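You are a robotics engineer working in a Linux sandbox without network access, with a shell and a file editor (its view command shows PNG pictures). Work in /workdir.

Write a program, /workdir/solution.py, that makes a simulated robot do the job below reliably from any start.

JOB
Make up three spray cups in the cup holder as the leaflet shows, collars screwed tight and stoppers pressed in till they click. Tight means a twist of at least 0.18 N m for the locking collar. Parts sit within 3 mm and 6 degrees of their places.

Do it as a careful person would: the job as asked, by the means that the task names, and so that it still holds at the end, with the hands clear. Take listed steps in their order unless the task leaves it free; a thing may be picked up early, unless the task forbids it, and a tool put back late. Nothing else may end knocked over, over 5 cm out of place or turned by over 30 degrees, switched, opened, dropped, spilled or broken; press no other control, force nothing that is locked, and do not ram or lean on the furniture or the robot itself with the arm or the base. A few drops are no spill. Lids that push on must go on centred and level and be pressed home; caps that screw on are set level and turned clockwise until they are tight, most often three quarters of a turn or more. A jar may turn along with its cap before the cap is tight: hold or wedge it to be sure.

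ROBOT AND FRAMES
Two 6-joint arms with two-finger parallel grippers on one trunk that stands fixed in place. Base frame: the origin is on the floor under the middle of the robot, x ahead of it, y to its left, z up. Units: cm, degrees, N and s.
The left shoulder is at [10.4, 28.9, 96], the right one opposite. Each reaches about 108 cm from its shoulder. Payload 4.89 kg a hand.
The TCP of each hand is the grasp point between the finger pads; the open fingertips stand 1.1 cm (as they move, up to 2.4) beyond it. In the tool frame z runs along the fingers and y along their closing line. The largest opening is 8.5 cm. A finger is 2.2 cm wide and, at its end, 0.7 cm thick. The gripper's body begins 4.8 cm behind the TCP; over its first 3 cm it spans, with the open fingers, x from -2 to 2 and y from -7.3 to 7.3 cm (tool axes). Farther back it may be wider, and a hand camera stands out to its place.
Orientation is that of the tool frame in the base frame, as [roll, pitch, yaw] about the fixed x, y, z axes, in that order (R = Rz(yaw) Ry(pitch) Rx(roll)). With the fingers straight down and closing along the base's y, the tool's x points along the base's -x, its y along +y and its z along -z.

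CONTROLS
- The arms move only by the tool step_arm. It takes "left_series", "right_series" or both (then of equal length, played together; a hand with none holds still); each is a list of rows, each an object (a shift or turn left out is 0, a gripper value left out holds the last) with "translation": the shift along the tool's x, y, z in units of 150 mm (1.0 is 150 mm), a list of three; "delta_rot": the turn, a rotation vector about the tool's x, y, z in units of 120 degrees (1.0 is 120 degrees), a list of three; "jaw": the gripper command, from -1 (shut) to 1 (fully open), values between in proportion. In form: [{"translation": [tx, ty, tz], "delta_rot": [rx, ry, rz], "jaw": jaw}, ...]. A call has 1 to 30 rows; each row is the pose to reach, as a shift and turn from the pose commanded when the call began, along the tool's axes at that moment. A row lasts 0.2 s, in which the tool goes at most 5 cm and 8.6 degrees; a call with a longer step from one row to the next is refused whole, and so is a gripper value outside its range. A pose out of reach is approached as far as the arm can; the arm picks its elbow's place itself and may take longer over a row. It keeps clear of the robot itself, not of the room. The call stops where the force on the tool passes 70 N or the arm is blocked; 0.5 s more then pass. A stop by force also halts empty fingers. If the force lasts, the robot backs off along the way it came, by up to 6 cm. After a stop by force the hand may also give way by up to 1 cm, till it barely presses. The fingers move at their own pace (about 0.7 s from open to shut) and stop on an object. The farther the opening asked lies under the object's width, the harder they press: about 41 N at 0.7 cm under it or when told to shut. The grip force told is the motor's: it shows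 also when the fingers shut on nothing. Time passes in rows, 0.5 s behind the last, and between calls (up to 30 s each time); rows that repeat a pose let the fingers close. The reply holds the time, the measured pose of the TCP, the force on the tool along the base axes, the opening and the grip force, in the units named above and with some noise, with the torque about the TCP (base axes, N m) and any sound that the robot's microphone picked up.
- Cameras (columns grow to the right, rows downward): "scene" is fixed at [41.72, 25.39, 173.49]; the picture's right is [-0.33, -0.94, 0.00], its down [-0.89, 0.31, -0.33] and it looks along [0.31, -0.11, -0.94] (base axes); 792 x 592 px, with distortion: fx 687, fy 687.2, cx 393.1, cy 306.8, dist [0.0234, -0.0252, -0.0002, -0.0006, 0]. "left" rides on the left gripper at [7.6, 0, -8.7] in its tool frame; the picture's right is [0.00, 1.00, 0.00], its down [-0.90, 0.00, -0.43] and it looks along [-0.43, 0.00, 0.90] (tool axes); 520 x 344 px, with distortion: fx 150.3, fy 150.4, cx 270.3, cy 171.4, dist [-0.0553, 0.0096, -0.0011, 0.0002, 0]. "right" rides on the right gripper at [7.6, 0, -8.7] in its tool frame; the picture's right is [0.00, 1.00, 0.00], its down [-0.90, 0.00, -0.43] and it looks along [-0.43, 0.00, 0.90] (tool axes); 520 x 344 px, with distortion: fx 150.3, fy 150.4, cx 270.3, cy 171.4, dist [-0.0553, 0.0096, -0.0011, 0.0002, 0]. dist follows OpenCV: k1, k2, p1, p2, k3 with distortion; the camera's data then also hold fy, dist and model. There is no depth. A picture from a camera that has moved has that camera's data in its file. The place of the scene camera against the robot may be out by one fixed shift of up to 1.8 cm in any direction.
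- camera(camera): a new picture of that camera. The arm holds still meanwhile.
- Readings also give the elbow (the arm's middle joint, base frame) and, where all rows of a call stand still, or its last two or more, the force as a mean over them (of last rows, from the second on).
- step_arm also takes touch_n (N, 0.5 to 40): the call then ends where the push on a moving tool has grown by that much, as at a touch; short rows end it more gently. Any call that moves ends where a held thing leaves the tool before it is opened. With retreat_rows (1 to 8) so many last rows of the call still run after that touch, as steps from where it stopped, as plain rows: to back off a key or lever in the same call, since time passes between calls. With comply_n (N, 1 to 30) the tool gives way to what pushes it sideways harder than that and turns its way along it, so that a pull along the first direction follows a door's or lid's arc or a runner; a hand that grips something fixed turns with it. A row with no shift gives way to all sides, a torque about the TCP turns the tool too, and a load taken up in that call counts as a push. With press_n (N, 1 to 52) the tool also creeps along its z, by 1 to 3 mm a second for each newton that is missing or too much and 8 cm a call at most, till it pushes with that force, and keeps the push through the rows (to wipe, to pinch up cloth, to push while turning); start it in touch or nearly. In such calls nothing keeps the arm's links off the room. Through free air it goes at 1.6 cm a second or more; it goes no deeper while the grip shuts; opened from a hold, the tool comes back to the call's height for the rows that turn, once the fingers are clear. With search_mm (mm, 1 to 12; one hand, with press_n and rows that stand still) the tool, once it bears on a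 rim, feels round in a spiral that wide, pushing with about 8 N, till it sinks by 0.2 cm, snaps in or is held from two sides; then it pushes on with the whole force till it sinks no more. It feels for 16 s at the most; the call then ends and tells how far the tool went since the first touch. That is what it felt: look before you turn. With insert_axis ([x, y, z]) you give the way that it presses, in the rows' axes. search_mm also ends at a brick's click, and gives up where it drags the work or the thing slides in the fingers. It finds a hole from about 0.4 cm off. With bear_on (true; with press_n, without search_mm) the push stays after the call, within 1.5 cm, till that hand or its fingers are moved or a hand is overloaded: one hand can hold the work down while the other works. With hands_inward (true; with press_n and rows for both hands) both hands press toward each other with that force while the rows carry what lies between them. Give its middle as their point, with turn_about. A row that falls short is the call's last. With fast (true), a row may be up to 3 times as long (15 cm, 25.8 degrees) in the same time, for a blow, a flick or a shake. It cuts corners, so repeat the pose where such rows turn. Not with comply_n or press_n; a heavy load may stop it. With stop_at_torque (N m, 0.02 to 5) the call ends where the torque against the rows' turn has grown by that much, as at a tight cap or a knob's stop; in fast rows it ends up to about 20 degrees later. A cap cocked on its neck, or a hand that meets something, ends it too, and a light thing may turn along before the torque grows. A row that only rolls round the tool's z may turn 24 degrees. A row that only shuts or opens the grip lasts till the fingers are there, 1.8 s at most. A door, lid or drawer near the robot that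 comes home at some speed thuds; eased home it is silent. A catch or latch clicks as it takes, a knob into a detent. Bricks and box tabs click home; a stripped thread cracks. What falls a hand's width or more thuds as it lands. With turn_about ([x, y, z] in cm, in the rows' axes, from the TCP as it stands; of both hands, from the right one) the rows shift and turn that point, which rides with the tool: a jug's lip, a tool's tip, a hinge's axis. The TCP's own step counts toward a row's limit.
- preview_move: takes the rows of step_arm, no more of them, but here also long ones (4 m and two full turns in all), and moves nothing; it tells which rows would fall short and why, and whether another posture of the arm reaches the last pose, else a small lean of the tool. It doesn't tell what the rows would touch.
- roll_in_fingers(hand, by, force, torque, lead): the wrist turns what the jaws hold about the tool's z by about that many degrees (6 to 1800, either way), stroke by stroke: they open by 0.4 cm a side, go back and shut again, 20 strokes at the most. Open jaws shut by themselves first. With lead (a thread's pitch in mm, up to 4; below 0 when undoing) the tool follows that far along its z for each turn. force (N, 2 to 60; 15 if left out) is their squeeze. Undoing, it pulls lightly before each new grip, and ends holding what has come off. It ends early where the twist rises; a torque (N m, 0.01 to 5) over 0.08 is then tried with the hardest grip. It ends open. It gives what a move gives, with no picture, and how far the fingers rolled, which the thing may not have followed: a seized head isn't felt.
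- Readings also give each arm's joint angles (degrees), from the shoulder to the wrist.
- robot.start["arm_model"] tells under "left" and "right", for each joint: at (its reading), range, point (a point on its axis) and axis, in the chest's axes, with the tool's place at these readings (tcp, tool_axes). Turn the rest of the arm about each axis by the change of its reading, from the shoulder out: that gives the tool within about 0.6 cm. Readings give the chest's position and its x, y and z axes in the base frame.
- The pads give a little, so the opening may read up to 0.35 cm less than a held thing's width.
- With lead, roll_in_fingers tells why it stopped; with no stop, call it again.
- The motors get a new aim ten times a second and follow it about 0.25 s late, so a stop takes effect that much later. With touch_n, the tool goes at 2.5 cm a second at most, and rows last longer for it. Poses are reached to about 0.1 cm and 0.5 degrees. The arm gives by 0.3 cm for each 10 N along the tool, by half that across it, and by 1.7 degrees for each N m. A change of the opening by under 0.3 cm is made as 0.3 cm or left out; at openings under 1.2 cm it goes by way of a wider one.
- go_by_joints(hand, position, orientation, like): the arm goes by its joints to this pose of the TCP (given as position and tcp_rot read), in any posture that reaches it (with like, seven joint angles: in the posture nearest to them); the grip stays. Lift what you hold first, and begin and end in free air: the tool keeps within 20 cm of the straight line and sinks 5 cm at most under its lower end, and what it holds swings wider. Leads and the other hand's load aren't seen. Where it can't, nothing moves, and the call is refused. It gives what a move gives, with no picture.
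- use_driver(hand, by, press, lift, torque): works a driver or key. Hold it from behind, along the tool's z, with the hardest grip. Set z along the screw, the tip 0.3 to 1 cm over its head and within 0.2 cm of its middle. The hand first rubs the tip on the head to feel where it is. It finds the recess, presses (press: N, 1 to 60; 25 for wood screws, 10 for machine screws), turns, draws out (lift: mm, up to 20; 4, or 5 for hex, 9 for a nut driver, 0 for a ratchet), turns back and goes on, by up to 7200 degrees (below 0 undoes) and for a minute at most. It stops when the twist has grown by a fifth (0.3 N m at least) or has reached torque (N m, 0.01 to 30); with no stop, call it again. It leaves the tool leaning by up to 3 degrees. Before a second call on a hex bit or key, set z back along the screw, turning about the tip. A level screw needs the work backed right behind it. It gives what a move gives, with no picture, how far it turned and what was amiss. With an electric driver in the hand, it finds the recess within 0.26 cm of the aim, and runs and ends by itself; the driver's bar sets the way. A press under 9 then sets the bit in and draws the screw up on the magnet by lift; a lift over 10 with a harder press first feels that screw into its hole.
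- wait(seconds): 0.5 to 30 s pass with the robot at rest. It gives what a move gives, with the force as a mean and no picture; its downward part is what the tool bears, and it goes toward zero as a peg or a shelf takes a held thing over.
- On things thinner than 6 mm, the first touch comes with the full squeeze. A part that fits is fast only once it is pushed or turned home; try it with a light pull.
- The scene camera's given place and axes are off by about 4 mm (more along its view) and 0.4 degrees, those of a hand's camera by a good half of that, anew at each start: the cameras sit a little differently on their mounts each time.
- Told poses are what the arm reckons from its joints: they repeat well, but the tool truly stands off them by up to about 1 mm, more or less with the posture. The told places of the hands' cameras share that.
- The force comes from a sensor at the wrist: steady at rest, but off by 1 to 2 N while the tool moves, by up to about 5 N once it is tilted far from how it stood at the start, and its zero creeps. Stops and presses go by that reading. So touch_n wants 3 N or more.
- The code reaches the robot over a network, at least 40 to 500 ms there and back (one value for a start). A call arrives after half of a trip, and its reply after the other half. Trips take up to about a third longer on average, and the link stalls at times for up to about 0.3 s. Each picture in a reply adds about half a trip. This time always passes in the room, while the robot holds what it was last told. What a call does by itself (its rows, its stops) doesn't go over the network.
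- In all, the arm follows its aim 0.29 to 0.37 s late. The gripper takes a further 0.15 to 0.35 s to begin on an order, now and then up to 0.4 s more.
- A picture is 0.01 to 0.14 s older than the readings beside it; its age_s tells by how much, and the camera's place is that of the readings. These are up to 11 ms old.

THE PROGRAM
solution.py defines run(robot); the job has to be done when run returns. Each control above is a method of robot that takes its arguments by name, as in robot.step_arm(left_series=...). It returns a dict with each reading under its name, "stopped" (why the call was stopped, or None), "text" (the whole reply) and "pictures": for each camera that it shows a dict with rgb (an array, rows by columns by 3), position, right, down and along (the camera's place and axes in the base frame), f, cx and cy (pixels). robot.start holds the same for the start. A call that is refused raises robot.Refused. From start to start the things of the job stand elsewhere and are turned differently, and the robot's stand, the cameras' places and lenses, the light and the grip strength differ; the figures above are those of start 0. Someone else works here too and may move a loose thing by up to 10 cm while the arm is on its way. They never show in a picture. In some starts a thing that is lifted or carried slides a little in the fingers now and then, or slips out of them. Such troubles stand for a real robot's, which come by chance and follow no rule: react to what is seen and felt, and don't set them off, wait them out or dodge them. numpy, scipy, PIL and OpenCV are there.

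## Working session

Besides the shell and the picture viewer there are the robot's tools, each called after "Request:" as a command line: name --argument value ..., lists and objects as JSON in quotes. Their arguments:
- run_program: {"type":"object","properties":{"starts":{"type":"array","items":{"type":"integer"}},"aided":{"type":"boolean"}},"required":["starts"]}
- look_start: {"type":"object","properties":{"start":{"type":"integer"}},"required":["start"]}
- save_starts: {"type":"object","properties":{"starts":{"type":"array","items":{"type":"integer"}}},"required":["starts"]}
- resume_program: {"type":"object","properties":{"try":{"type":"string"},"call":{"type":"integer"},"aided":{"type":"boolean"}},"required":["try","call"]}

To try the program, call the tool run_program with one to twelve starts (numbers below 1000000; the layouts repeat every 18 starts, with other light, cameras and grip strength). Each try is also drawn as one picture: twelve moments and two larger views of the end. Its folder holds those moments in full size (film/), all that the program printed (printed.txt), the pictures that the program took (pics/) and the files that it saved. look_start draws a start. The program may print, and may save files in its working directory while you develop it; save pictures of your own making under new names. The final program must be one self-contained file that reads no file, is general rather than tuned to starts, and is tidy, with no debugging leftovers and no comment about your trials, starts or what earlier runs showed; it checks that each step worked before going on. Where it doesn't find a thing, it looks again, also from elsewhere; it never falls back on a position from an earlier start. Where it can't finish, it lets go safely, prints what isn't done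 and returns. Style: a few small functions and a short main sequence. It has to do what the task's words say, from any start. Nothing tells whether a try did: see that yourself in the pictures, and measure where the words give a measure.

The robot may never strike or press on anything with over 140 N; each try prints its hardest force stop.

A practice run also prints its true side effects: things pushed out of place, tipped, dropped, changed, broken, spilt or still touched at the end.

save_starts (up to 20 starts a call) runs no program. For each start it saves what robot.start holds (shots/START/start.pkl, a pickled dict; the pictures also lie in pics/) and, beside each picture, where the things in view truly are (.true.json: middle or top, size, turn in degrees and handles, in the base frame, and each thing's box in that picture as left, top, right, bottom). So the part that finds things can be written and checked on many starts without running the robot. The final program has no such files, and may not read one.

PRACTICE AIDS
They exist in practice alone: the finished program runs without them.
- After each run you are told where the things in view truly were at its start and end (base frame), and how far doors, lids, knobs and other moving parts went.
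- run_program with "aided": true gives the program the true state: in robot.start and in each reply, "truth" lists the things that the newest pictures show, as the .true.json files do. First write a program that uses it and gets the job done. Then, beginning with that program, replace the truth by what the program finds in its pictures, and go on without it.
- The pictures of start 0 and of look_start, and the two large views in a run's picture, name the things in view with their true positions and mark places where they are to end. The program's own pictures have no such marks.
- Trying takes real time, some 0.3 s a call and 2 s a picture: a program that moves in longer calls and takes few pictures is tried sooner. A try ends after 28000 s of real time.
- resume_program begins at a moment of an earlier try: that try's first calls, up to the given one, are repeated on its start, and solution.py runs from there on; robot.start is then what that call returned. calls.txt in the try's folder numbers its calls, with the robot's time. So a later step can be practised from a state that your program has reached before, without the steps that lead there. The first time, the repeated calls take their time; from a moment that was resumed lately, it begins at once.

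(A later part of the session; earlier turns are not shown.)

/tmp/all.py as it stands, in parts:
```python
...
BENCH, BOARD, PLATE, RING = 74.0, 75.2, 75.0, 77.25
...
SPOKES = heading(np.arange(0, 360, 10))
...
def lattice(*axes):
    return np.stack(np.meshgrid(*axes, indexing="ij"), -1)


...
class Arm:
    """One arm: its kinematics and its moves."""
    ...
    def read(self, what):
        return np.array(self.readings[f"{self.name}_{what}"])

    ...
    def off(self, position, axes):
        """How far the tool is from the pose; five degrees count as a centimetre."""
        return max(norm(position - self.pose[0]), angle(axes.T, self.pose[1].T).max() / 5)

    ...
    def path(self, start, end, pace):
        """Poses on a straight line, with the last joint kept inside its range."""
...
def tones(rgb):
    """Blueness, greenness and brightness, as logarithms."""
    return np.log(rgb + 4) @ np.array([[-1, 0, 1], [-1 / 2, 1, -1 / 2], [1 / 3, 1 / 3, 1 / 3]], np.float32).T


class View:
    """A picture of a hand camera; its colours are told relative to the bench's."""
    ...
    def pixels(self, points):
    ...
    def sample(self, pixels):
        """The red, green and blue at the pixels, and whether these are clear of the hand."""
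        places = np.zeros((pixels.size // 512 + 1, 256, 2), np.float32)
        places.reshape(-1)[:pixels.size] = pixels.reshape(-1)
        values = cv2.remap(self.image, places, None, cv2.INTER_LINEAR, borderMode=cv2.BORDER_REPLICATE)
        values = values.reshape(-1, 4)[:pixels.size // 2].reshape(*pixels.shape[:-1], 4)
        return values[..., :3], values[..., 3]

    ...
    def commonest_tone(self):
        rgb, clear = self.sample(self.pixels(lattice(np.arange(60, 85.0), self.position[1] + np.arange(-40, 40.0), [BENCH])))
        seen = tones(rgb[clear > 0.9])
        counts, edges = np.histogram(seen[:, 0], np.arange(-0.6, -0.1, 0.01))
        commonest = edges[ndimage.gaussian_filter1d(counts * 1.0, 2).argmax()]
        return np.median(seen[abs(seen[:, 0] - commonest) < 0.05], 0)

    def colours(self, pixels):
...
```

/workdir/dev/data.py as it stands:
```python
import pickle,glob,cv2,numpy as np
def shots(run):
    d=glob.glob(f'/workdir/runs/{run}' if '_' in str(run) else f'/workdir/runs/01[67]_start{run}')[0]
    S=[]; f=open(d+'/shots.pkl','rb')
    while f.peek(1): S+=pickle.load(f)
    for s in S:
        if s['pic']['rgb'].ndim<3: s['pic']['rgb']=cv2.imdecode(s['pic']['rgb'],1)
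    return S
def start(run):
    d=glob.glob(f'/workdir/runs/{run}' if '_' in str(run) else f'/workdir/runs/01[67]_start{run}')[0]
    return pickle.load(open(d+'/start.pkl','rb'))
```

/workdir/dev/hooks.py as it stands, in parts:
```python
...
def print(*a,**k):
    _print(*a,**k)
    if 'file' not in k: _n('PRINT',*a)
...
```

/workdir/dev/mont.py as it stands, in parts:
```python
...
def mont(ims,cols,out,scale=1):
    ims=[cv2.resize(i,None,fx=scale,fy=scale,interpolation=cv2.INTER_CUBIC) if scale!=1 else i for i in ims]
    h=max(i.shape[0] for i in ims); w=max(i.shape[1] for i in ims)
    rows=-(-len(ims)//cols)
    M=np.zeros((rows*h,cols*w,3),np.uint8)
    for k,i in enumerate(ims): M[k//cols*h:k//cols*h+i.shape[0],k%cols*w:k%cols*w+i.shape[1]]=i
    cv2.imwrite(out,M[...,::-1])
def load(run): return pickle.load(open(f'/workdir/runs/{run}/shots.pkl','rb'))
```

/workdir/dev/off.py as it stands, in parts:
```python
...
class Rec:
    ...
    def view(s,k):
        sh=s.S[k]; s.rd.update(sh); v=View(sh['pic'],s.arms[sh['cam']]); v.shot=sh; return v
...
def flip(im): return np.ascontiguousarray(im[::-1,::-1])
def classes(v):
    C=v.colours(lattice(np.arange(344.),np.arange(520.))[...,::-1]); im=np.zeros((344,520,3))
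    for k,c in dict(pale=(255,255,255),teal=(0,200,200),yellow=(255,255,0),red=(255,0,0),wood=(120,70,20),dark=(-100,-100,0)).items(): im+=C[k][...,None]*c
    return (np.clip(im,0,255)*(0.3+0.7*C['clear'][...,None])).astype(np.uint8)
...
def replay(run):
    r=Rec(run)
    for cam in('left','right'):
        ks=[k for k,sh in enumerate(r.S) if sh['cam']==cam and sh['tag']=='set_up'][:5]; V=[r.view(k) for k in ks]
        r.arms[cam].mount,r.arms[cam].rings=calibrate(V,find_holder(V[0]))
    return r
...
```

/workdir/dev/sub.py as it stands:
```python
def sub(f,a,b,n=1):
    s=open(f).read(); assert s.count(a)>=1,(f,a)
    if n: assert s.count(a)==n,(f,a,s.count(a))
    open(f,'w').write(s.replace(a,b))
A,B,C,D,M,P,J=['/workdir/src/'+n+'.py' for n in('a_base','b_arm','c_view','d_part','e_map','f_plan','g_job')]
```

```bash
cd /workdir && cat > /tmp/a.py <<'E'
exec(open('/workdir/dev/off.py').read())
import os
out=[]
for d in sorted(glob.glob('runs/0[12]*_start*')):
    if not os.path.exists(d+'/shots.pkl'): continue
    run=d.split('/')[1]
    if run[:3] not in ('018','019','020','021','022'): continue
    try:
        f=open(d+'/shots.pkl','rb'); S=[]
        while f.peek(1) and len(S)<10: S+=pickle.load(f)
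    except Exception as e: continue
    st=start(run); rd=dict(st); rb=types.SimpleNamespace(start=st)
    row=[]
    for k in (0,9):
        sh=S[k]; sh['pic']['rgb']=cv2.imdecode(sh['pic']['rgb'],1); rd.update(sh); arm=Arm(rb,sh['cam'],rd); v=View(sh['pic'],arm)
        rgb, clear = v.sample(v.pixels(lattice(np.arange(60, 85.0), v.position[1] + np.arange(-40, 40.0), [BENCH])))
        t=tones(rgb[clear>.9]); row.append(f"{sh['cam'][0]} {v.bench_tone} med {np.median(t,0)} sat {np.mean(rgb[clear>.9].max(-1)>248):.2f}")
    print(run,*row)
E
python /tmp/a.py
```

```text
018_start18 l [-0.29  0.05  5.16] med [-0.29  0.05  4.95] sat 0.00 r [-0.34  0.04  5.35] med [-0.3   0.05  5.35] sat 0.38
018_start19 l [-0.4   0.05  4.84] med [-0.41  0.04  4.69] sat 0.00 r [-0.45  0.03  4.94] med [-0.45  0.03  4.78] sat 0.00
018_start22 l [-0.25  0.07  4.81] med [-0.25  0.07  4.77] sat 0.00 r [-0.27  0.05  5.4 ] med [-0.26  0.04  5.35] sat 0.49
018_start27 l [-0.29  0.05  4.6 ] med [-0.28  0.05  4.58] sat 0.00 r [-0.31  0.03  4.97] med [-0.31  0.03  4.87] sat 0.00
019_start36 l [-0.34  0.04  5.02] med [-0.34  0.04  4.86] sat 0.00 r [-0.34  0.05  5.2 ] med [-0.34  0.05  5.15] sat 0.03
019_start39 l [-0.46  0.05  4.7 ] med [-0.45  0.04  4.69] sat 0.01 r [-0.34  0.06  4.96] med [-0.34  0.05  4.82] sat 0.00
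019_start40 l [-0.32  0.02  4.76] med [-0.31  0.01  4.7 ] sat 0.00 r [-0.25  0.01  5.14] med [-0.25  0.01  5.  ] sat 0.01
019_start42 l [-0.4   0.04  4.94] med [-0.4   0.04  4.74] sat 0.00 r [-0.38  0.04  5.11] med [-0.38  0.04  5.05] sat 0.01
019_start44 l [-0.48  0.05  4.53] med [-0.47  0.05  4.47] sat 0.00 r [-0.35  0.06  4.95] med [-0.35  0.06  4.84] sat 0.00
019_start46 l [-0.36  0.02  4.56] med [-0.36  0.02  4.44] sat 0.00 r [-0.37  0.02  4.92] med [-0.37  0.02  4.81] sat 0.00
019_start48 l [-0.38  0.06  5.02] med [-0.38  0.06  4.81] sat 0.00 r [-0.42  0.05  5.08] med [-0.42  0.05  5.04] sat 0.01
019_start49 l [-0.34  0.04  4.74] med [-0.32  0.03  4.75] sat 0.00 r [-0.31  0.03  5.11] med [-0.31  0.03  5.02] sat 0.00
020_start51 l [-0.39  0.04  4.75] med [-0.38  0.03  4.69] sat 0.00 r [-0.26  0.04  4.8 ] med [-0.27  0.04  4.68] sat 0.00
020_start52 l [-0.31  0.04  4.78] med [-0.31  0.04  4.69] sat 0.00 r [-0.24  0.04  4.75] med [-0.24  0.04  4.67] sat 0.00
020_start53 l [-0.36  0.02  5.02] med [-0.36  0.02  4.83] sat 0.00 r [-0.31  0.04  5.16] med [-0.31  0.04  5.12] sat 0.00
020_start56 l [-0.33  0.04  4.54] med [-0.32  0.03  4.51] sat 0.00 r [-0.33  0.03  4.79] med [-0.32  0.03  4.59] sat 0.00
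020_start58 l [-0.27  0.07  4.47] med [-0.26  0.07  4.43] sat 0.00 r [-0.24  0.04  4.92] med [-0.25  0.04  4.73] sat 0.00
020_start59 l [-0.27  0.04  4.66] med [-0.25  0.03  4.66] sat 0.00 r [-0.26  0.02  5.02] med [-0.24  0.01  4.97] sat 0.00
020_start60 l [-0.39  0.06  4.68] med [-0.39  0.05  4.53] sat 0.00 r [-0.5   0.01  4.72] med [-0.5   0.01  4.66] sat 0.00
020_start61 l [-0.4   0.02  4.8 ] med [-0.39  0.02  4.76] sat 0.00 r [-0.38  0.03  5.  ] med [-0.38  0.02  4.9 ] sat 0.01
020_start62 l [-0.21  0.02  4.95] med [-0.21  0.02  4.9 ] sat 0.00 r [-0.22  0.02  5.23] med [-0.22  0.01  5.11] sat 0.01
020_start65 l [-0.25  0.04  4.87] med [-0.25  0.04  4.81] sat 0.01 r [-0.21  0.04  5.13] med [-0.21  0.04  5.  ] sat 0.01
020_start66 l [-0.34  0.04  5.12] med [-0.34  0.04  4.81] sat 0.02 r [-0.26  0.05  5.13] med [-0.26  0.05  5.07] sat 0.00
020_start67 l [-0.41  0.05  4.7 ] med [-0.4   0.04  4.66] sat 0.00 r [-0.37  0.03  4.96] med [-0.37  0.03  4.83] sat 0.00
021_start100 l [-0.31  0.03  4.8 ] med [-0.3   0.02  4.68] sat 0.00 r [-0.27  0.03  5.12] med [-0.27  0.03  4.98] sat 0.00
021_start101 l [-0.32  0.02  4.94] med [-0.31  0.02  4.89] sat 0.01 r [-0.33  0.02  5.29] med [-0.33  0.03  5.15] sat 0.18
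021_start102 l [-0.31  0.05  4.85] med [-0.31  0.05  4.61] sat 0.00 r [-0.3   0.03  4.91] med [-0.3   0.03  4.86] sat 0.00
021_start103 l [-0.26  0.05  4.62] med [-0.25  0.05  4.6 ] sat 0.00 r [-0.23  0.05  5.09] med [-0.23  0.04  4.96] sat 0.01
021_start104 l [-0.38  0.06  4.54] med [-0.34  0.05  4.53] sat 0.00 r [-0.28  0.05  4.92] med [-0.28  0.05  4.77] sat 0.00
021_start105 l [-0.24  0.06  4.94] med [-0.23  0.05  4.89] sat 0.00 r [-0.19  0.04  5.09] med [-0.19  0.04  4.96] sat 0.01
021_start106 l [-0.3   0.03  4.81] med [-0.3   0.03  4.59] sat 0.00 r [-0.34  0.02  5.03] med [-0.34  0.02  4.92] sat 0.00
021_start107 l [-0.29  0.02  5.04] med [-0.29  0.02  4.86] sat 0.00 r [-0.29  0.02  5.24] med [-0.29  0.02  5.19] sat 0.05
021_start108 l [-0.44  0.04  4.95] med [-0.43  0.03  4.8 ] sat 0.00 r [-0.35  0.05  5.09] med [-0.35  0.05  5.03] sat 0.00
021_start109 l [-0.31  0.05  4.76] med [-0.3   0.04  4.74] sat 0.01 r [-0.24  0.03  5.17] med [-0.25  0.04  5.  ] sat 0.04
021_start110 l [-0.4   0.04  4.84] med [-0.38  0.03  4.81] sat 0.00 r [-0.27  0.04  5.13] med [-0.27  0.04  4.98] sat 0.00
021_start111 l [-0.42  0.05  4.45] med [-0.41  0.04  4.44] sat 0.00 r [-0.35  0.02  4.75] med [-0.35  0.02  4.65] sat 0.00
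022_start100 l [-0.31  0.03  4.91] med [-0.3   0.02  4.78] sat 0.00 r [-0.27  0.03  5.08] med [-0.27  0.03  4.92] sat 0.00
022_start112 l [-0.41  0.05  4.58] med [-0.4   0.04  4.54] sat 0.00 r [-0.34  0.04  5.04] med [-0.36  0.04  4.83] sat 0.01
022_start113 l [-0.25  0.04  4.57] med [-0.23  0.04  4.57] sat 0.00 r [-0.27  0.01  5.02] med [-0.25  0.    4.98] sat 0.01
022_start114 l [-0.35  0.05  4.78] med [-0.35  0.05  4.61] sat 0.00 r [-0.37  0.06  4.82] med [-0.37  0.06  4.77] sat 0.00
022_start115 l [-0.2   0.03  4.87] med [-0.19  0.02  4.82] sat 0.00 r [-0.22  0.03  5.17] med [-0.22  0.02  5.06] sat 0.03
022_start116 l [-0.48  0.04  4.75] med [-0.48  0.03  4.66] sat 0.00 r [-0.35  0.05  5.3 ] med [-0.33  0.05  5.25] sat 0.35
022_start117 l [-0.38  0.03  4.79] med [-0.38  0.03  4.7 ] sat 0.00 r [-0.3   0.03  5.16] med [-0.3   0.03  5.03] sat 0.01
022_start118 l [-0.3   0.02  4.66] med [-0.29  0.02  4.57] sat 0.00 r [-0.32  0.02  4.89] med [-0.32  0.02  4.77] sat 0.00
022_start119 l [-0.17  0.09  4.43] med [0.04 0.08 4.6 ] sat 0.00 r [-0.29  0.01  5.17] med [-0.29  0.01  5.05] sat 0.08
022_start120 l [-0.26  0.05  5.35] med [-0.26  0.05  5.16] sat 0.11 r [-0.35  0.05  5.2 ] med [-0.34  0.05  5.19] sat 0.00
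022_start121 l [-0.33  0.07  4.74] med [-0.31  0.07  4.8 ] sat 0.00 r [-0.37  0.04  5.27] med [-0.36  0.04  5.17] sat 0.09
022_start122 l [-0.31  0.04  4.9 ] med [-0.3   0.04  4.85] sat 0.00 r [-0.31  0.03  5.27] med [-0.31  0.03  5.15] sat 0.06
```

```bash
cd /workdir && python - <<'E'
exec(open('dev/sub.py').read())
sub(C,'''        counts, edges = np.histogram(seen[:, 0], np.arange(-0.6, -0.1, 0.01))
        commonest = edges[ndimage.gaussian_filter1d(counts * 1.0, 2).argmax()]
        return np.median(seen[abs(seen[:, 0] - commonest) < 0.05], 0)
''','''        return np.median(seen[abs(seen[:, 0] - np.median(seen[:, 0])) < 0.05], 0)
''')
E
cat > /tmp/a.py <<'E'
exec(open('/workdir/dev/off.py').read())
import pickle
R=[]
for n in list(range(18))+list(range(200,280)):
    st=pickle.load(open(f'shots/{n}/start.pkl','rb')); rb=types.SimpleNamespace(start=st)
    for cam in('left','right'):
        arm=Arm(rb,cam,dict(st)); v=View(st['pictures'][cam],arm)
        pts=lattice(np.arange(60, 85.0), v.position[1] + np.arange(-40, 40.0), [BENCH]); px=v.pixels(pts)
        rgb, clear = v.sample(px); raw=st['pictures'][cam]['rgb'].astype(float)
        noise=np.median(abs(raw-cv2.GaussianBlur(raw,(0,0),1))[200:300,100:400])
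        R.append((n,cam,*v.bench_tone,np.mean(rgb[clear>.9][:,:2].min(-1)>244),noise))
for name,k in (('blue',2),('green',3),('bright',4),('glare',5),('noise',6)):
    S=sorted(R,key=lambda r:r[k]); print(name,[(r[0],r[1][0],round(float(r[k]),2)) for r in S[:6]],'...',[(r[0],r[1][0],round(float(r[k]),2)) for r in S[-8:]])
E
python /tmp/a.py
```

```text
blue [(230, 'l', -0.47), (268, 'l', -0.46), (2, 'r', -0.45), (232, 'r', -0.45), (202, 'l', -0.45), (234, 'l', -0.43)] ... [(222, 'l', -0.19), (233, 'r', -0.19), (16, 'r', -0.19), (210, 'r', -0.19), (261, 'l', -0.18), (251, 'r', -0.17), (221, 'l', -0.17), (234, 'r', -0.13)]
green [(17, 'l', -0.0), (17, 'r', 0.0), (10, 'l', 0.01), (207, 'l', 0.01), (236, 'r', 0.01), (212, 'r', 0.01)] ... [(234, 'r', 0.06), (223, 'r', 0.06), (5, 'l', 0.06), (2, 'r', 0.06), (270, 'l', 0.06), (251, 'r', 0.07), (4, 'r', 0.07), (243, 'l', 0.07)]
bright [(265, 'l', 4.37), (2, 'l', 4.49), (260, 'l', 4.5), (264, 'l', 4.52), (237, 'l', 4.54), (241, 'l', 4.55)] ... [(251, 'r', 5.32), (14, 'r', 5.32), (245, 'r', 5.33), (256, 'r', 5.34), (266, 'r', 5.35), (272, 'r', 5.39), (7, 'r', 5.39), (270, 'r', 5.4)]
glare [(0, 'l', 0.0), (0, 'r', 0.0), (1, 'r', 0.0), (2, 'l', 0.0), (2, 'r', 0.0), (3, 'l', 0.0)] ... [(245, 'r', 0.01), (278, 'r', 0.01), (257, 'l', 0.01), (226, 'r', 0.01), (7, 'r', 0.06), (266, 'r', 0.11), (272, 'r', 0.18), (270, 'r', 0.3)]
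noise [(219, 'l', 0.71), (4, 'r', 0.73), (274, 'l', 0.74), (206, 'r', 0.74), (273, 'r', 0.75), (246, 'l', 0.75)] ... [(202, 'r', 1.84), (238, 'l', 1.84), (253, 'l', 1.88), (266, 'l', 1.89), (210, 'r', 1.9), (236, 'r', 1.93), (251, 'r', 1.97), (233, 'l', 1.98)]
```

```bash
cd /workdir && cat > /tmp/a.py <<'E'
exec(open('/workdir/dev/off.py').read())
import pickle
ims=[]
for n,cam in (270,'right'),(272,'right'),(266,'right'),(265,'left'):
    st=pickle.load(open(f'shots/{n}/start.pkl','rb')); rb=types.SimpleNamespace(start=st)
    arm=Arm(rb,cam,dict(st)); v=View(st['pictures'][cam],arm); ims+=[flip(v.lens['rgb']),flip(classes(v))]
mont(ims,2,'pics/a.png')
E
python /tmp/a.py; python dev/det.py 022_start119
```

```text
022_start119 front -22.5 wall 60.0 leaf 12.5 [-25.6  16.2] boards [[25.0, 21.4], [23.4, 16.6]] t 0.2 10.0 sock 3 MB 193
```

View /workdir/pics/a.png

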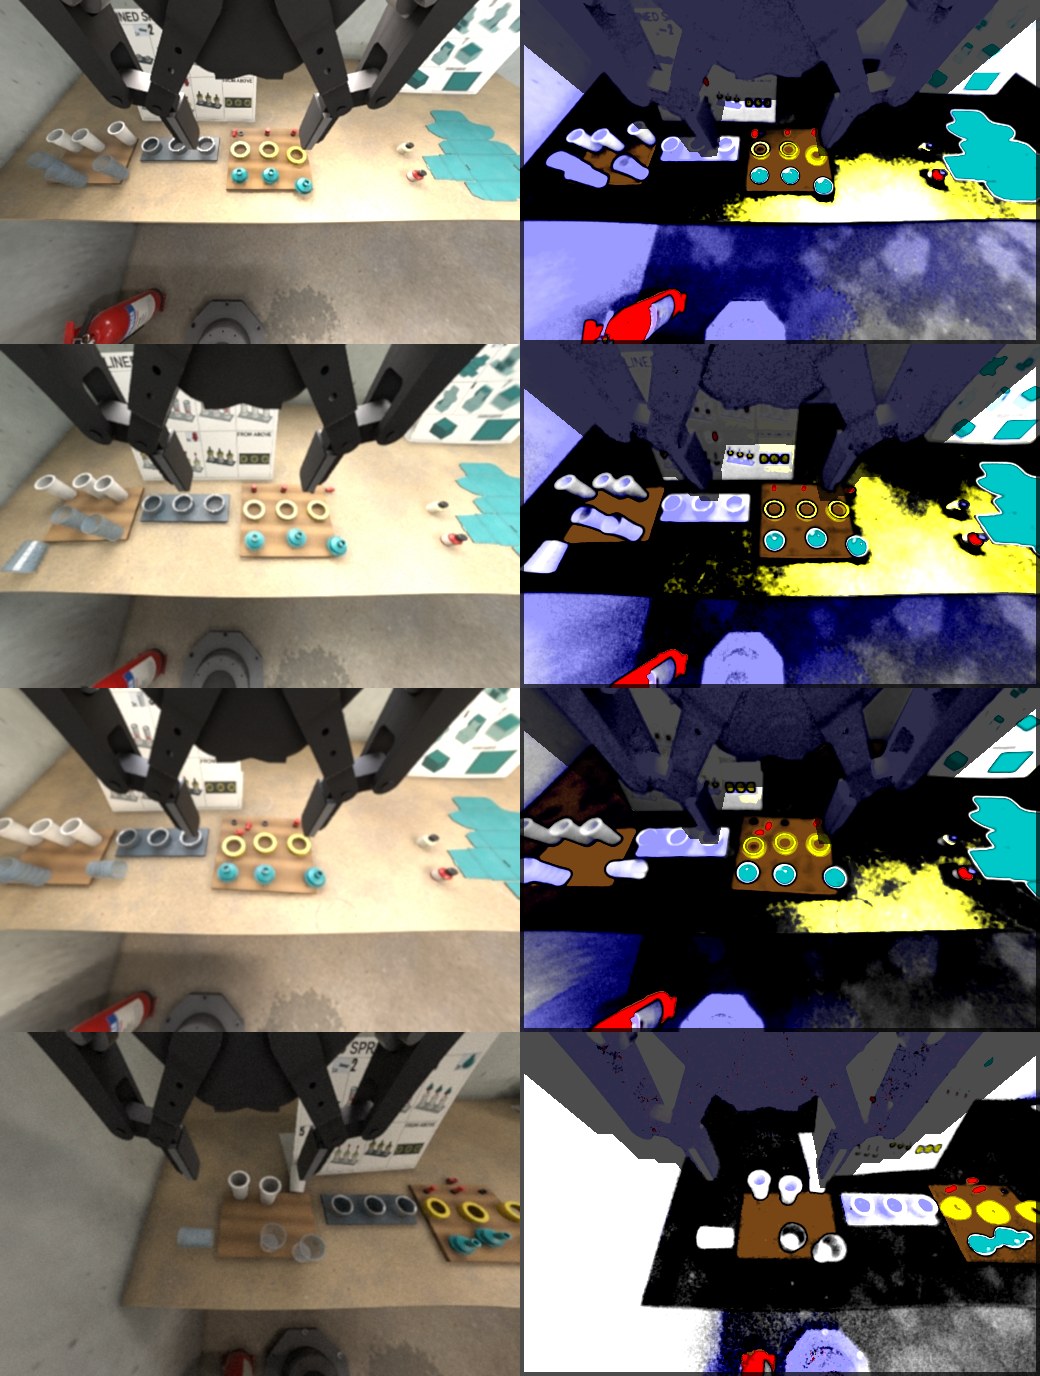

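```bash
cd /workdir && for s in 115 116 118 120 121 122; do echo == $s; grep '^#' runs/022_start$s/log.txt | grep -B5 -A4 'PRINT' | grep -v 'tighten' | cut -c1-190; done
```

```text
== 115
# t225 c111 lowered short 0.04 F [0.9 0.8 1.1] 
# t234 c116 sight left 2 1 [0.01 0.02] 0.27 err [-0.04  0.01  0.  ] tilt 0/0
# t237 c118 sight left 0 1 [-0.01 -0.09] 0.23 err [-0.04 -0.    0.  ] tilt 0/0
# t237 c118 PLAN liner [75.32 26.38 78.63] 0 left lean 0 h 6 tw 180 cost 0.5 | tilt 0 roll -51 -> [72.86 -9.9  78.9 ] tilt 0 roll 11 
# t242 c121 approach True 0.89 err [-0.06 -0.02  0.03] tilt 0/0
# t250 c124 PRINT liner 1: the liner is not in the fingers as it should be
# t326 c156 FOUND cup:0 liner:3 lid:3 collar:3 stopper:3 sock 3 minmatch 0.63
# t353 c159 sight left 0 1 [-0.01 -0.07] 0.23 err [-0.04  0.02  0.  ] tilt 0/0
# t353 c159 PLAN liner [74.15 18.35 78.59] 0 left lean 0 h 6 tw 180 cost 0.6 | tilt 0 roll 60 -> [72.86 -9.88 78.9 ] tilt 0 roll 11 
# t360 c162 approach True 0.65 err [-0.07 -0.04  0.03] tilt 0/0
# t368 c165 PRINT liner 1: the liner is not in the fingers as it should be
# t444 c197 FOUND cup:0 liner:3 lid:3 collar:3 stopper:3 sock 3 minmatch 0.64
# t471 c200 sight left 0 1 [ 0.01 -0.07] 0.23 err [-0.02  0.02  0.  ] tilt 0/0
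# t471 c200 PLAN liner [74.15 18.38 78.6 ] 1 left lean 0 h 6 tw 0 cost 0.6 | tilt 1 roll 56 -> [72.88 -9.88 78.9 ] tilt 0 roll 11 
# t478 c203 approach True 0.64 err [-0.07 -0.01  0.03] tilt 0/0
== 116
# t885 c368 screwed
# t894 c372 sight right 1 3 [0.17 0.08] 0.69 err [ 0.03 -0.02 -0.  ] tilt 0/0
# t894 c372 PLAN collar [ 71.23 -24.57  75.98] 0 right lean 0 h 0.4 tw 180 cost 0.4 | tilt 0 roll -39 -> [73.03  3.98 82.5 ] tilt 0 roll -45 
# t909 c376 approach True 0.84 err [-0.07 -0.08 -0.04] tilt 0/0
# t916 c379 PRINT collar 2: the collar is not in the fingers as it should be
# t962 c407 FOUND cup:0 liner:0 lid:0 collar:2 stopper:3 sock 1 minmatch 0.48
# t985 c410 sight right 1 3 [0.16 0.08] 0.67 err [ 0.02 -0.02 -0.  ] tilt 0/0
# t985 c410 PLAN collar [ 66.16 -25.47  75.91] 0 right lean 0 h 0.4 tw 180 cost 0.2 | tilt 0 roll -7 -> [73.02  3.98 82.5 ] tilt 0 roll -45 
# t1000 c414 approach True 0.74 err [-0.05 -0.08 -0.04] tilt 0/0
== 118
# t1331 c579 lowered short 0.76 F [-0.4  0.8  2.7] BLOCKED
# t1334 c582 load err [-0.13  0.07 -0.06] tilt 0/6
# t1337 c583 lowered short 0.79 F [-0.6  0.6  2.2] BLOCKED
# t1340 c586 load err [-0.12  0.05 -0.12] tilt 1/6
# t1342 c587 lowered short 0.72 F [-0.7  0.6  2.8] BLOCKED
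# t1344 c588 PRINT stopper 1: the stopper does not go in
# t1357 c593 load err [-0.17 -0.03  0.02] tilt 99/98
# t1362 c594 lowered short -0.08 F [ 0.3 -1.1  2.6] 
# t1414 c625 FOUND cup:0 liner:0 lid:0 collar:0 stopper:1 sock 3 minmatch 0.7
# t1424 c628 sight right 0 4 [0.04 0.  ] 0.35 err [ 0.12 -0.12  0.3 ] tilt 0/0
== 120
# t360 c168 PLAN liner [86.74 23.22 78.67] 1 left lean 0 h 6 tw 180 cost 0.7 | tilt 1 roll -12 -> [82.94  3.98 78.9 ] tilt 0 roll 23 
# t366 c171 approach True 0.68 err [ 0.13 -0.06  0.06] tilt 1/0
# t375 c175 picked -0.01 8.6
# t382 c181 load err [ 0.08 -0.09 -0.01] tilt 0/0
# t393 c183 lowered short -0.25 F [ 0.  -0.2  0. ] 
# t404 c188 PRINT liner 2: the top of the stack is not as it should be
# t409 c191 sight left 1 2 [-0.08  0.08] 0.57 err [ 0.03 -0.09  0.  ] tilt 0/0
# t411 c193 ADOPTED [2, 1, 1] [2, 2, 1]
# t438 c212 FOUND cup:0 liner:1 lid:3 collar:3 stopper:3 sock 1 minmatch 0.48
# t438 c212 PLAN liner [93.61 31.32 76.2 ] 84 left lean 84 h 3.8 tw 0 cost 5.1 | tilt 0 roll -0 -> [72.48 11.98 76.17] tilt 0 roll 166 STAGE
== 121
# t61 c48 FOUND cup:3 liner:3 lid:3 collar:2 stopper:3 sock 1 minmatch 0.38
# t100 c52 sight left 0 0 [0.07 0.01] 0.78 [67.92 -9.83 77.25]
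# t100 c52 PLAN cup [58.68 26.89 78.75] 0 left lean 0 h 6 tw 0 cost 0.2 | tilt 0 roll -61 -> [67.99 -9.82 78.6 ] tilt 0 roll -0 
# t104 c55 PRINT cup 1: a part is no longer where it was
# t166 c85 FOUND cup:3 liner:3 lid:3 collar:2 stopper:3 sock 1 minmatch 0.41
# t203 c107 FOUND cup:3 liner:3 lid:3 collar:2 stopper:3 sock 1 minmatch 0.41
# t203 c107 UNSEEN locking collar [ -1.38 -40.19  76.  ] 0
# t241 c111 sight left 0 0 [ 0.09 -0.01] 0.78 [67.92 -9.83 77.25]
--
# t310 c149 lowered short 0.09 F [-0.2 -0.1  1.2] 
# t319 c154 sight left 1 1 [0.1  0.06] 0.34 err [ 0.02 -0.07  0.  ] tilt 0/0
# t319 c154 PLAN cup [59.62 44.01 76.13] 87 left lean 105 h 4.5 tw 180 cost 5.3 | tilt 18 roll 99 -> [56.98  6.99 76.33] tilt 18 roll -19 STAGE
# t344 c161 approach True 0.84 err [ 0.02  0.05 -0.05] tilt 87/87
# t352 c165 picked 0.0 22.4
# t357 c167 PRINT cup 3: stopped in row 17 (left hand): the held thing left the tool; the commanded pose is now the measured one
# t392 c191 FOUND cup:1 liner:3 lid:3 collar:0 stopper:3 sock 1 minmatch 0.45
# t422 c213 FOUND cup:1 liner:3 lid:3 collar:2 stopper:3 sock 2 minmatch 0.36
# t422 c213 UNSEEN locking collar [ -1.38 -40.19  76.  ] 0
# t454 c217 sight left 2 0 [-0.02 -0.05] 0.89 [67.93  7.77 77.25]
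--
# t758 c362 lowered short -0.06 F [-0.8 -0.6  1.1] 
# t764 c367 sight right 0 3 [ 0.09 -0.07] 0.92 err [ 0.2   0.04 -0.  ] tilt 0/0
# t767 c369 sight right 2 3 [ 0.06 -0.16] 0.44 err [ 0.15 -0.05 -0.  ] tilt 0/0
# t767 c369 PLAN collar [ 66.32 -29.48  75.88] 0 right lean 0 h 0.4 tw 0 cost 0.2 | tilt 0 roll -3 -> [68.15  7.65 82.5 ] tilt 0 roll -31 
# t784 c373 approach True 0.36 err [ 0.13  0.02 -0.58] tilt 9/0
# t789 c375 PRINT collar 3: the hand met something at the collar
# t826 c405 FOUND cup:0 liner:0 lid:0 collar:1 stopper:3 sock 1 minmatch 0.41
# t856 c427 FOUND cup:0 liner:0 lid:0 collar:2 stopper:3 sock 1 minmatch 0.39
# t856 c427 UNSEEN locking collar [ -1.38 -40.19  76.  ] 0
# t877 c430 sight right 2 3 [ 0.08 -0.12] 0.46 err [ 0.17 -0.01 -0.  ] tilt 0/0
--
# t1130 c543 load err [-0.02  0.03 -0.15] tilt 0/2
# t1134 c544 lowered short -0.15 F [-1.3 -0.8  1.1] 
# t1140 c548 sight right 1 4 [ 0.01 -0.04] 1.01 err [ 0.16  0.07 -0.  ] tilt 0/0
# t1216 c578 screwed
# t1216 c578 PRINT collar 1: no way to bring a collar to the holder
# t1249 c603 FOUND cup:0 liner:0 lid:0 collar:0 stopper:3 sock 1 minmatch 0.53
# t1278 c625 FOUND cup:0 liner:0 lid:0 collar:1 stopper:3 sock 1 minmatch 0.49
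# t1278 c625 PLAN collar [ 66.77 -41.23  75.94] 180 right lean 122 h 0.5 tw 0 cost 6.0 | tilt 58 roll 52 -> [52.98 -3.01 76.9 ] tilt 58 roll -18 STAGE
# t1314 c633 approach False 0.49 err [ 0.13  0.05 -0.05] tilt 0/0
--
# t1678 c801 lowered short 0.94 F [-1.8 -0.2  0.8] BLOCKED
# t1680 c804 load err [-0.16  0.14  0.08] tilt 0/8
# t1682 c805 lowered short 0.97 F [-2.1 -0.7  1.1] BLOCKED
# t1685 c808 load err [-0.2   0.17  0.11] tilt 0/9
# t1687 c809 lowered short 0.92 F [-1.7  0.1  0.3] BLOCKED
# t1688 c810 PRINT stopper 1: the stopper does not go in
# t1701 c815 load err [-0.23  0.12  0.12] tilt 99/96
# t1706 c816 lowered short -0.11 F [-1.5 -2.2  0.9] 
# t1744 c845 FOUND cup:0 liner:0 lid:0 collar:0 stopper:1 sock 3 minmatch 0.67
# t1762 c848 sight left 0 4 [ 0.11 -0.07] 0.61 err [ 0.03 -0.1   0.3 ] tilt 0/0
== 122
# t67 c48 FOUND cup:3 liner:3 lid:3 collar:3 stopper:3 sock 2 minmatch 0.6
# t99 c52 sight left 0 0 [-0.02  0.  ] 0.88 [77.93 -9.78 77.25]
# t99 c52 PLAN cup [66.93 28.24 78.82] 0 left lean 0 h 6 tw 180 cost 0.9 | tilt 0 roll 2 -> [77.91 -9.78 78.6 ] tilt 0 roll 3 
# t105 c55 PRINT cup 1: a part is no longer where it was
# t165 c85 FOUND cup:3 liner:3 lid:3 collar:3 stopper:3 sock 2 minmatch 0.58
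# t194 c89 sight left 0 0 [ 0.   -0.01] 0.89 [77.93 -9.78 77.25]
# t194 c89 PLAN cup [72.34 24.2  78.8 ] 0 left lean 0 h 6 tw 0 cost 0.9 | tilt 0 roll -2 -> [77.93 -9.79 78.6 ] tilt 0 roll 3 
# t201 c92 approach True 0.58 err [ 0.02 -0.   -0.07] tilt 0/0
--
# t1220 c553 load err [-0.01 -0.02  0.05] tilt 0/3
# t1223 c554 lowered short 0.16 F [-0.5  1.9  1.2] 
# t1238 c561 pressed
# t1242 c564 sight right 0 4 [ 0.03 -0.04] 0.39 err [ 0.11 -0.1   0.3 ] tilt 0/0
# t1242 c564 PLAN stopper [ 82.19 -24.96  76.09] 99 right lean 45 h 1.55 tw 0 cost 5.5 | tilt 54 roll -160 -> [77.91 -9.9  85.69] tilt 45 roll 4 
# t1252 c568 PRINT stopper 1: a part is no longer where it was
# t1290 c595 FOUND cup:0 liner:0 lid:0 collar:0 stopper:1 sock 3 minmatch 0.64
# t1300 c598 sight right 0 4 [ 0.03 -0.11] 0.36 err [ 0.11 -0.17  0.3 ] tilt 0/0
# t1300 c598 PLAN stopper [ 80.53 -28.49  76.03] 99 right lean 45 h 1.55 tw 0 cost 5.3 | tilt 54 roll -134 -> [77.91 -9.97 85.69] tilt 45 roll 4 
# t1321 c605 approach True 0.64 err [-0.04  0.    0.17] tilt 99/99
```

```bash
cd /workdir && grep -E '^(12[1-4]|16[3-5]|20[4-7]) ' runs/022_start115/log.txt | cut -c1-220; echo; grep -E '^37[6-9] ' runs/022_start116/log.txt | cut -c1-220;  grep '^#' runs/022_start115/log.txt | grep picked | tr '\n' ' '; cat > /tmp/a.py <<'E'
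exec(open('/workdir/dev/off.py').read())
r=replay('022_start121'); ims=[]
ks=[k for k,sh in enumerate(r.S) if sh['cam']=='right' and sh['tag'] in('set_up','survey')]
for k in (9,14,15,16):
    v=r.view(k); ims+=[flip(v.lens['rgb']),flip(classes(v))]
k=[k for k,sh in enumerate(r.S) if sh['n'] in (372,373)]
for k in k[-1:]:
    v=r.view(k); ims+=[flip(v.lens['rgb']),flip(classes(v))]
mont(ims,2,'pics/a.png')
E
python /tmp/a.py
```

```text
121 camera left shot 31
122 t244.2 r331 L 1  [75.31, 26.35, 87.28] [179.7, 0.4, -127.4] F [0.7, 1.3, 0.0] M [-0.17, 0.12, 0.0] o 5.89 0.0
123 t247.1 r333 L 10 {'touch_n': 6} [75.31, 26.38, 83.26] [179.9, -0.1, -127.4] F [0.2, 0.6, -0.3] M [-0.09, 0.06, 0.0] o 5.89 0.0
124 t249.6 r336 L 4  [75.3, 26.37, 83.26] [180.0, -0.1, -127.4] F [0.3, 0.2, 0.4] M [-0.04, 0.05, 0.01] o 4.91 2.2 stopped in row 4 (left hand): the held thing left the tool; the commanded pose is now the measured one
163 t362.2 r459 L 1  [74.07, 18.43, 87.31] [179.9, 0.2, 115.8] F [0.4, 0.2, 0.5] M [-0.04, 0.09, 0.01] o 5.92 0.1
164 t365.0 r461 L 10 {'touch_n': 6} [74.2, 18.43, 83.36] [-180.0, 0.2, 115.3] F [-0.1, 0.5, -0.3] M [-0.07, 0.03, 0.03] o 5.92 0.0
165 t367.5 r465 L 4  [74.14, 18.45, 83.33] [-180.0, 0.2, 115.3] F [0.6, 0.1, -0.1] M [-0.03, 0.1, 0.01] o 4.68 3.4 stopped in row 4 (left hand): the held thing left the tool; the commanded pose is now the measured one
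204 t480.9 r595 L 1  [74.13, 18.42, 87.32] [179.8, 0.3, 115.4] F [0.2, 0.1, 0.5] M [-0.03, 0.04, 0.01] o 5.89 0.0
205 t483.8 r598 L 10 {'touch_n': 6} [74.11, 18.42, 83.32] [-179.8, 0.0, 115.4] F [0.0, 0.0, -0.4] M [0.0, 0.02, 0.02] o 5.89 0.1
206 t486.2 r602 L 4  [74.11, 18.45, 83.33] [-179.7, 0.3, 115.4] F [0.2, 0.3, 0.2] M [-0.05, 0.03, 0.02] o 4.55 20.7 stopped in row 4 (left hand): the held thing left the tool; the commanded pose is now the measured one
207 t487.7 r605 L 3  [74.1, 18.48, 85.35] [-179.7, 0.3, 115.4] F [0.4, -0.1, -1.2] M [-0.01, 0.08, 0.0] o 4.36 10.1

376 camera right shot 73
377 t911.0 r1281 R 1  [71.25, -24.64, 81.59] [-179.8, -0.3, -139.5] F [-0.4, -0.1, -0.1] M [-0.05, -0.03, 0.0] o 6.67 0.1
378 t914.1 r1284 R 11 {'touch_n': 6} [71.21, -24.48, 77.52] [179.9, 0.1, -140.0] F [-0.3, 0.1, -0.1] M [-0.07, -0.04, 0.02] o 6.67 0.1
379 t916.2 r1287 R 4  [71.21, -24.48, 77.52] [179.9, 0.1, -140.0] F [-0.6, -0.1, 0.1] M [-0.04, -0.07, 0.02] o 4.99 0.1
# t117 c59 picked -0.06 42.2 # t163 c82 picked -0.06 42.8 # t208 c105 picked -0.06 42.4 # t488 c207 picked -0.14 10.1 # t534 c229 picked -0.11 9.4 # t596 c253 picked 0.04 21.9 # t650 c275 picked -0.14 10.2 # t730 c297 picked 0.0 31.3 # t780 c318 picked 0.0 26.7 # t824 c339 picked 0.0 28.0 # t876 c359 picked -0.01 42.6 # t1039 c421 picked 0.03 42.8 # t1185 c482 picked -0.01 43.1 # t1364 c551 picked 0.03 26.7 # t1427 c577 picked 0.03 30.0 # t1490 c602 picked 0.04 30.0 # t1548 c628 picked 0.03 43.7 # t1621 c654 picked 0.12 43.6 # t1678 c677 picked 0.03 29.0 
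```

View /workdir/pics/a.png

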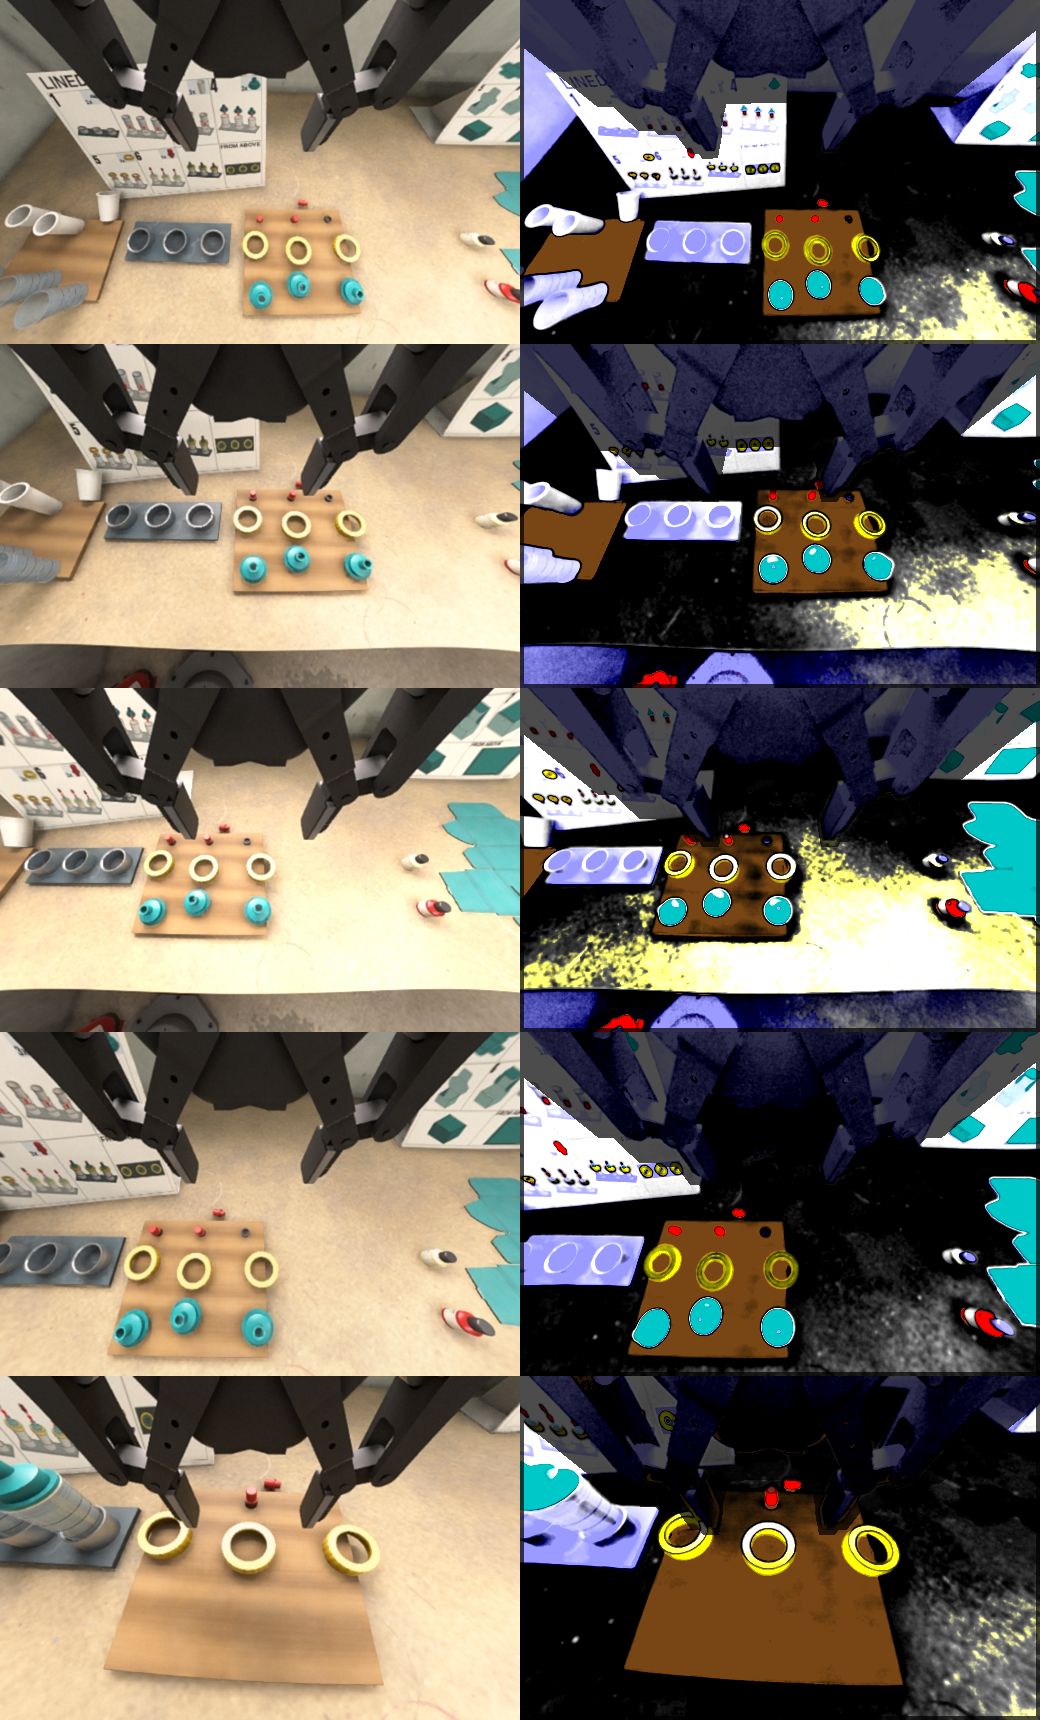

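```bash
cd /workdir && cat > /tmp/a.py <<'E'
exec(open('/workdir/dev/off.py').read())
import pickle,os
out={}
for d in sorted(glob.glob('runs/02[012]_start*'))+sorted(glob.glob('runs/01[89]_start*')):
    run=d.split('/')[1]
    try:
        f=open(d+'/shots.pkl','rb'); S=[]
        while f.peek(1) and len(S)<18: S+=pickle.load(f)
        st=start(run); rd=dict(st); rb=types.SimpleNamespace(start=st); arm=Arm(rb,'right',rd)
        rows=[]
        for k in (9,14,15,16,17):
            sh=S[k]; sh['pic']['rgb']=cv2.imdecode(sh['pic']['rgb'],1); rd.update(sh); v=View(sh['pic'],arm)
            T=[t for t in sh['truth'] if t['name']=='locking collar']
            def get(p):
                rgb,c=v.sample(v.pixels(np.reshape(p,(-1,3)))); return rgb[c>.9]
            top=get([np.add(t['centre'],[0,0,.75])+2.42*SPOKES for t in T])
            board=get([np.add(t['centre'],[0,0,-.78])+4.2*SPOKES for t in T])
            c=np.mean([t['centre'] for t in T],0)
            bench=get(lattice(c[0]+np.arange(-18,10.),c[1]-np.arange(18,28.),[74]))
            rows.append((top,board,bench,v.bench_tone))
        out[run]=rows
    except Exception as e: print(run,repr(e))
pickle.dump(out,open('/tmp/px.pkl','wb'))
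for run,rows in sorted(out.items(),key=lambda kv:-np.median(kv[1][2][0],0)[2])[:14]:
    for top,board,bench,bt in (rows[2],rows[3]):
        m=[np.median(x,0) for x in (top,board,bench)]
        print(run,*[x.round().astype(int) for x in m],*[(tones(x)-bt)[:2] for x in m])
E
python /tmp/a.py
```

```text
019_start40 KeyError('truth')
019_start42 KeyError('truth')
019_start44 KeyError('truth')
019_start49 KeyError('truth')
022_start121 [255 254 225] [234 189 138] [255 250 208] [0.24 0.02] [-0.15  0.  ] [0.16 0.04]
022_start121 [253 243 171] [204 157 110] [243 216 174] [-0.02  0.11] [-0.24  0.  ] [0.04 0.01]
018_start18 [251 244 189] [201 159 113] [244 219 180] [0.04 0.07] [-0.24  0.  ] [ 0.02 -0.  ]
018_start18 [254 253 163] [204 159 111] [252 227 185] [-0.12  0.17] [-0.27  0.01] [0.01 0.  ]
022_start122 [254 253 170] [192 152 109] [251 223 187] [-0.09  0.16] [-0.24  0.02] [0.02 0.  ]
022_start122 [254 247 123] [175 135  93] [229 202 168] [-0.41  0.3 ] [-0.3   0.02] [ 0. -0.]
021_start110 [254 253 159] [177 145 107] [228 207 174] [-0.19  0.19] [-0.22  0.01] [ 0.01 -0.  ]
021_start110 [254 247 108] [161 131  96] [212 193 161] [-0.56  0.35] [-0.23  0.01] [ 0. -0.]
018_start22 [254 252 157] [242 201 147] [255 254 254] [-0.21  0.17] [-0.22  0.01] [ 0.26 -0.05]
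018_start22 [253 252 113] [217 177 129] [255 255 229] [-0.52  0.33] [-0.24 -0.  ] [ 0.16 -0.  ]
020_start62 [244 238 151] [176 145 113] [223 204 181] [-0.25  0.19] [-0.21  0.02] [0.02 0.  ]
020_start62 [253 250 127] [183 150 112] [234 213 188] [-0.45  0.31] [-0.26  0.02] [ 0.01 -0.  ]
022_start116 [255 253 144] [197 157 107] [254 237 191] [-0.22  0.22] [-0.26  0.02] [0.06 0.02]
022_start116 [255 254 112] [209 165 115] [254 248 200] [-0.46  0.34] [-0.24  0.01] [0.1  0.04]
021_start101 [255 253 143] [202 158 109] [254 242 201] [-0.24  0.25] [-0.28  0.04] [0.09 0.04]
021_start101 [255 254 120] [196 150 105] [254 232 193] [-0.42  0.34] [-0.28  0.02] [0.05 0.02]
022_start120 [225 213 143] [175 141 100] [227 204 165] [-0.1   0.12] [-0.2   0.01] [0.03 0.  ]
022_start120 [236 230 126] [172 134  93] [222 198 159] [-0.27  0.23] [-0.25  0.01] [0.02 0.  ]
021_start107 [253 250 141] [170 135  99] [224 199 169] [-0.29  0.25] [-0.24  0.01] [ 0.01 -0.  ]
021_start107 [255 253 105] [173 136  99] [229 202 172] [-0.58  0.4 ] [-0.26  0.01] [ 0.01 -0.  ]
019_start39 [234 226 132] [164 134  93] [227 203 161] [-0.22  0.19] [-0.2   0.02] [0.01 0.  ]
019_start39 [231 217  93] [147 117  77] [210 186 148] [-0.54  0.32] [-0.28  0.04] [-0. -0.]
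022_start117 [229 211 128] [155 125  93] [213 189 158] [-0.27  0.17] [-0.19  0.01] [ 0.01 -0.  ]
022_start117 [238 217  98] [156 124  91] [216 191 158] [-0.56  0.31] [-0.22  0.01] [-0. -0.]
022_start100 [241 228 125] [157 129  94] [213 192 164] [-0.38  0.23] [-0.23  0.03] [ 0.01 -0.  ]
022_start100 [220 200  74] [135 107  76] [189 170 144] [-0.79  0.4 ] [-0.28  0.02] [ 0. -0.]
019_start48 [253 234 119] [163 124  82] [227 193 151] [-0.32  0.24] [-0.25  0.01] [ 0.02 -0.01]
019_start48 [249 220  82] [153 114  75] [211 179 139] [-0.66  0.37] [-0.27  0.01] [ 0.01 -0.01]
```

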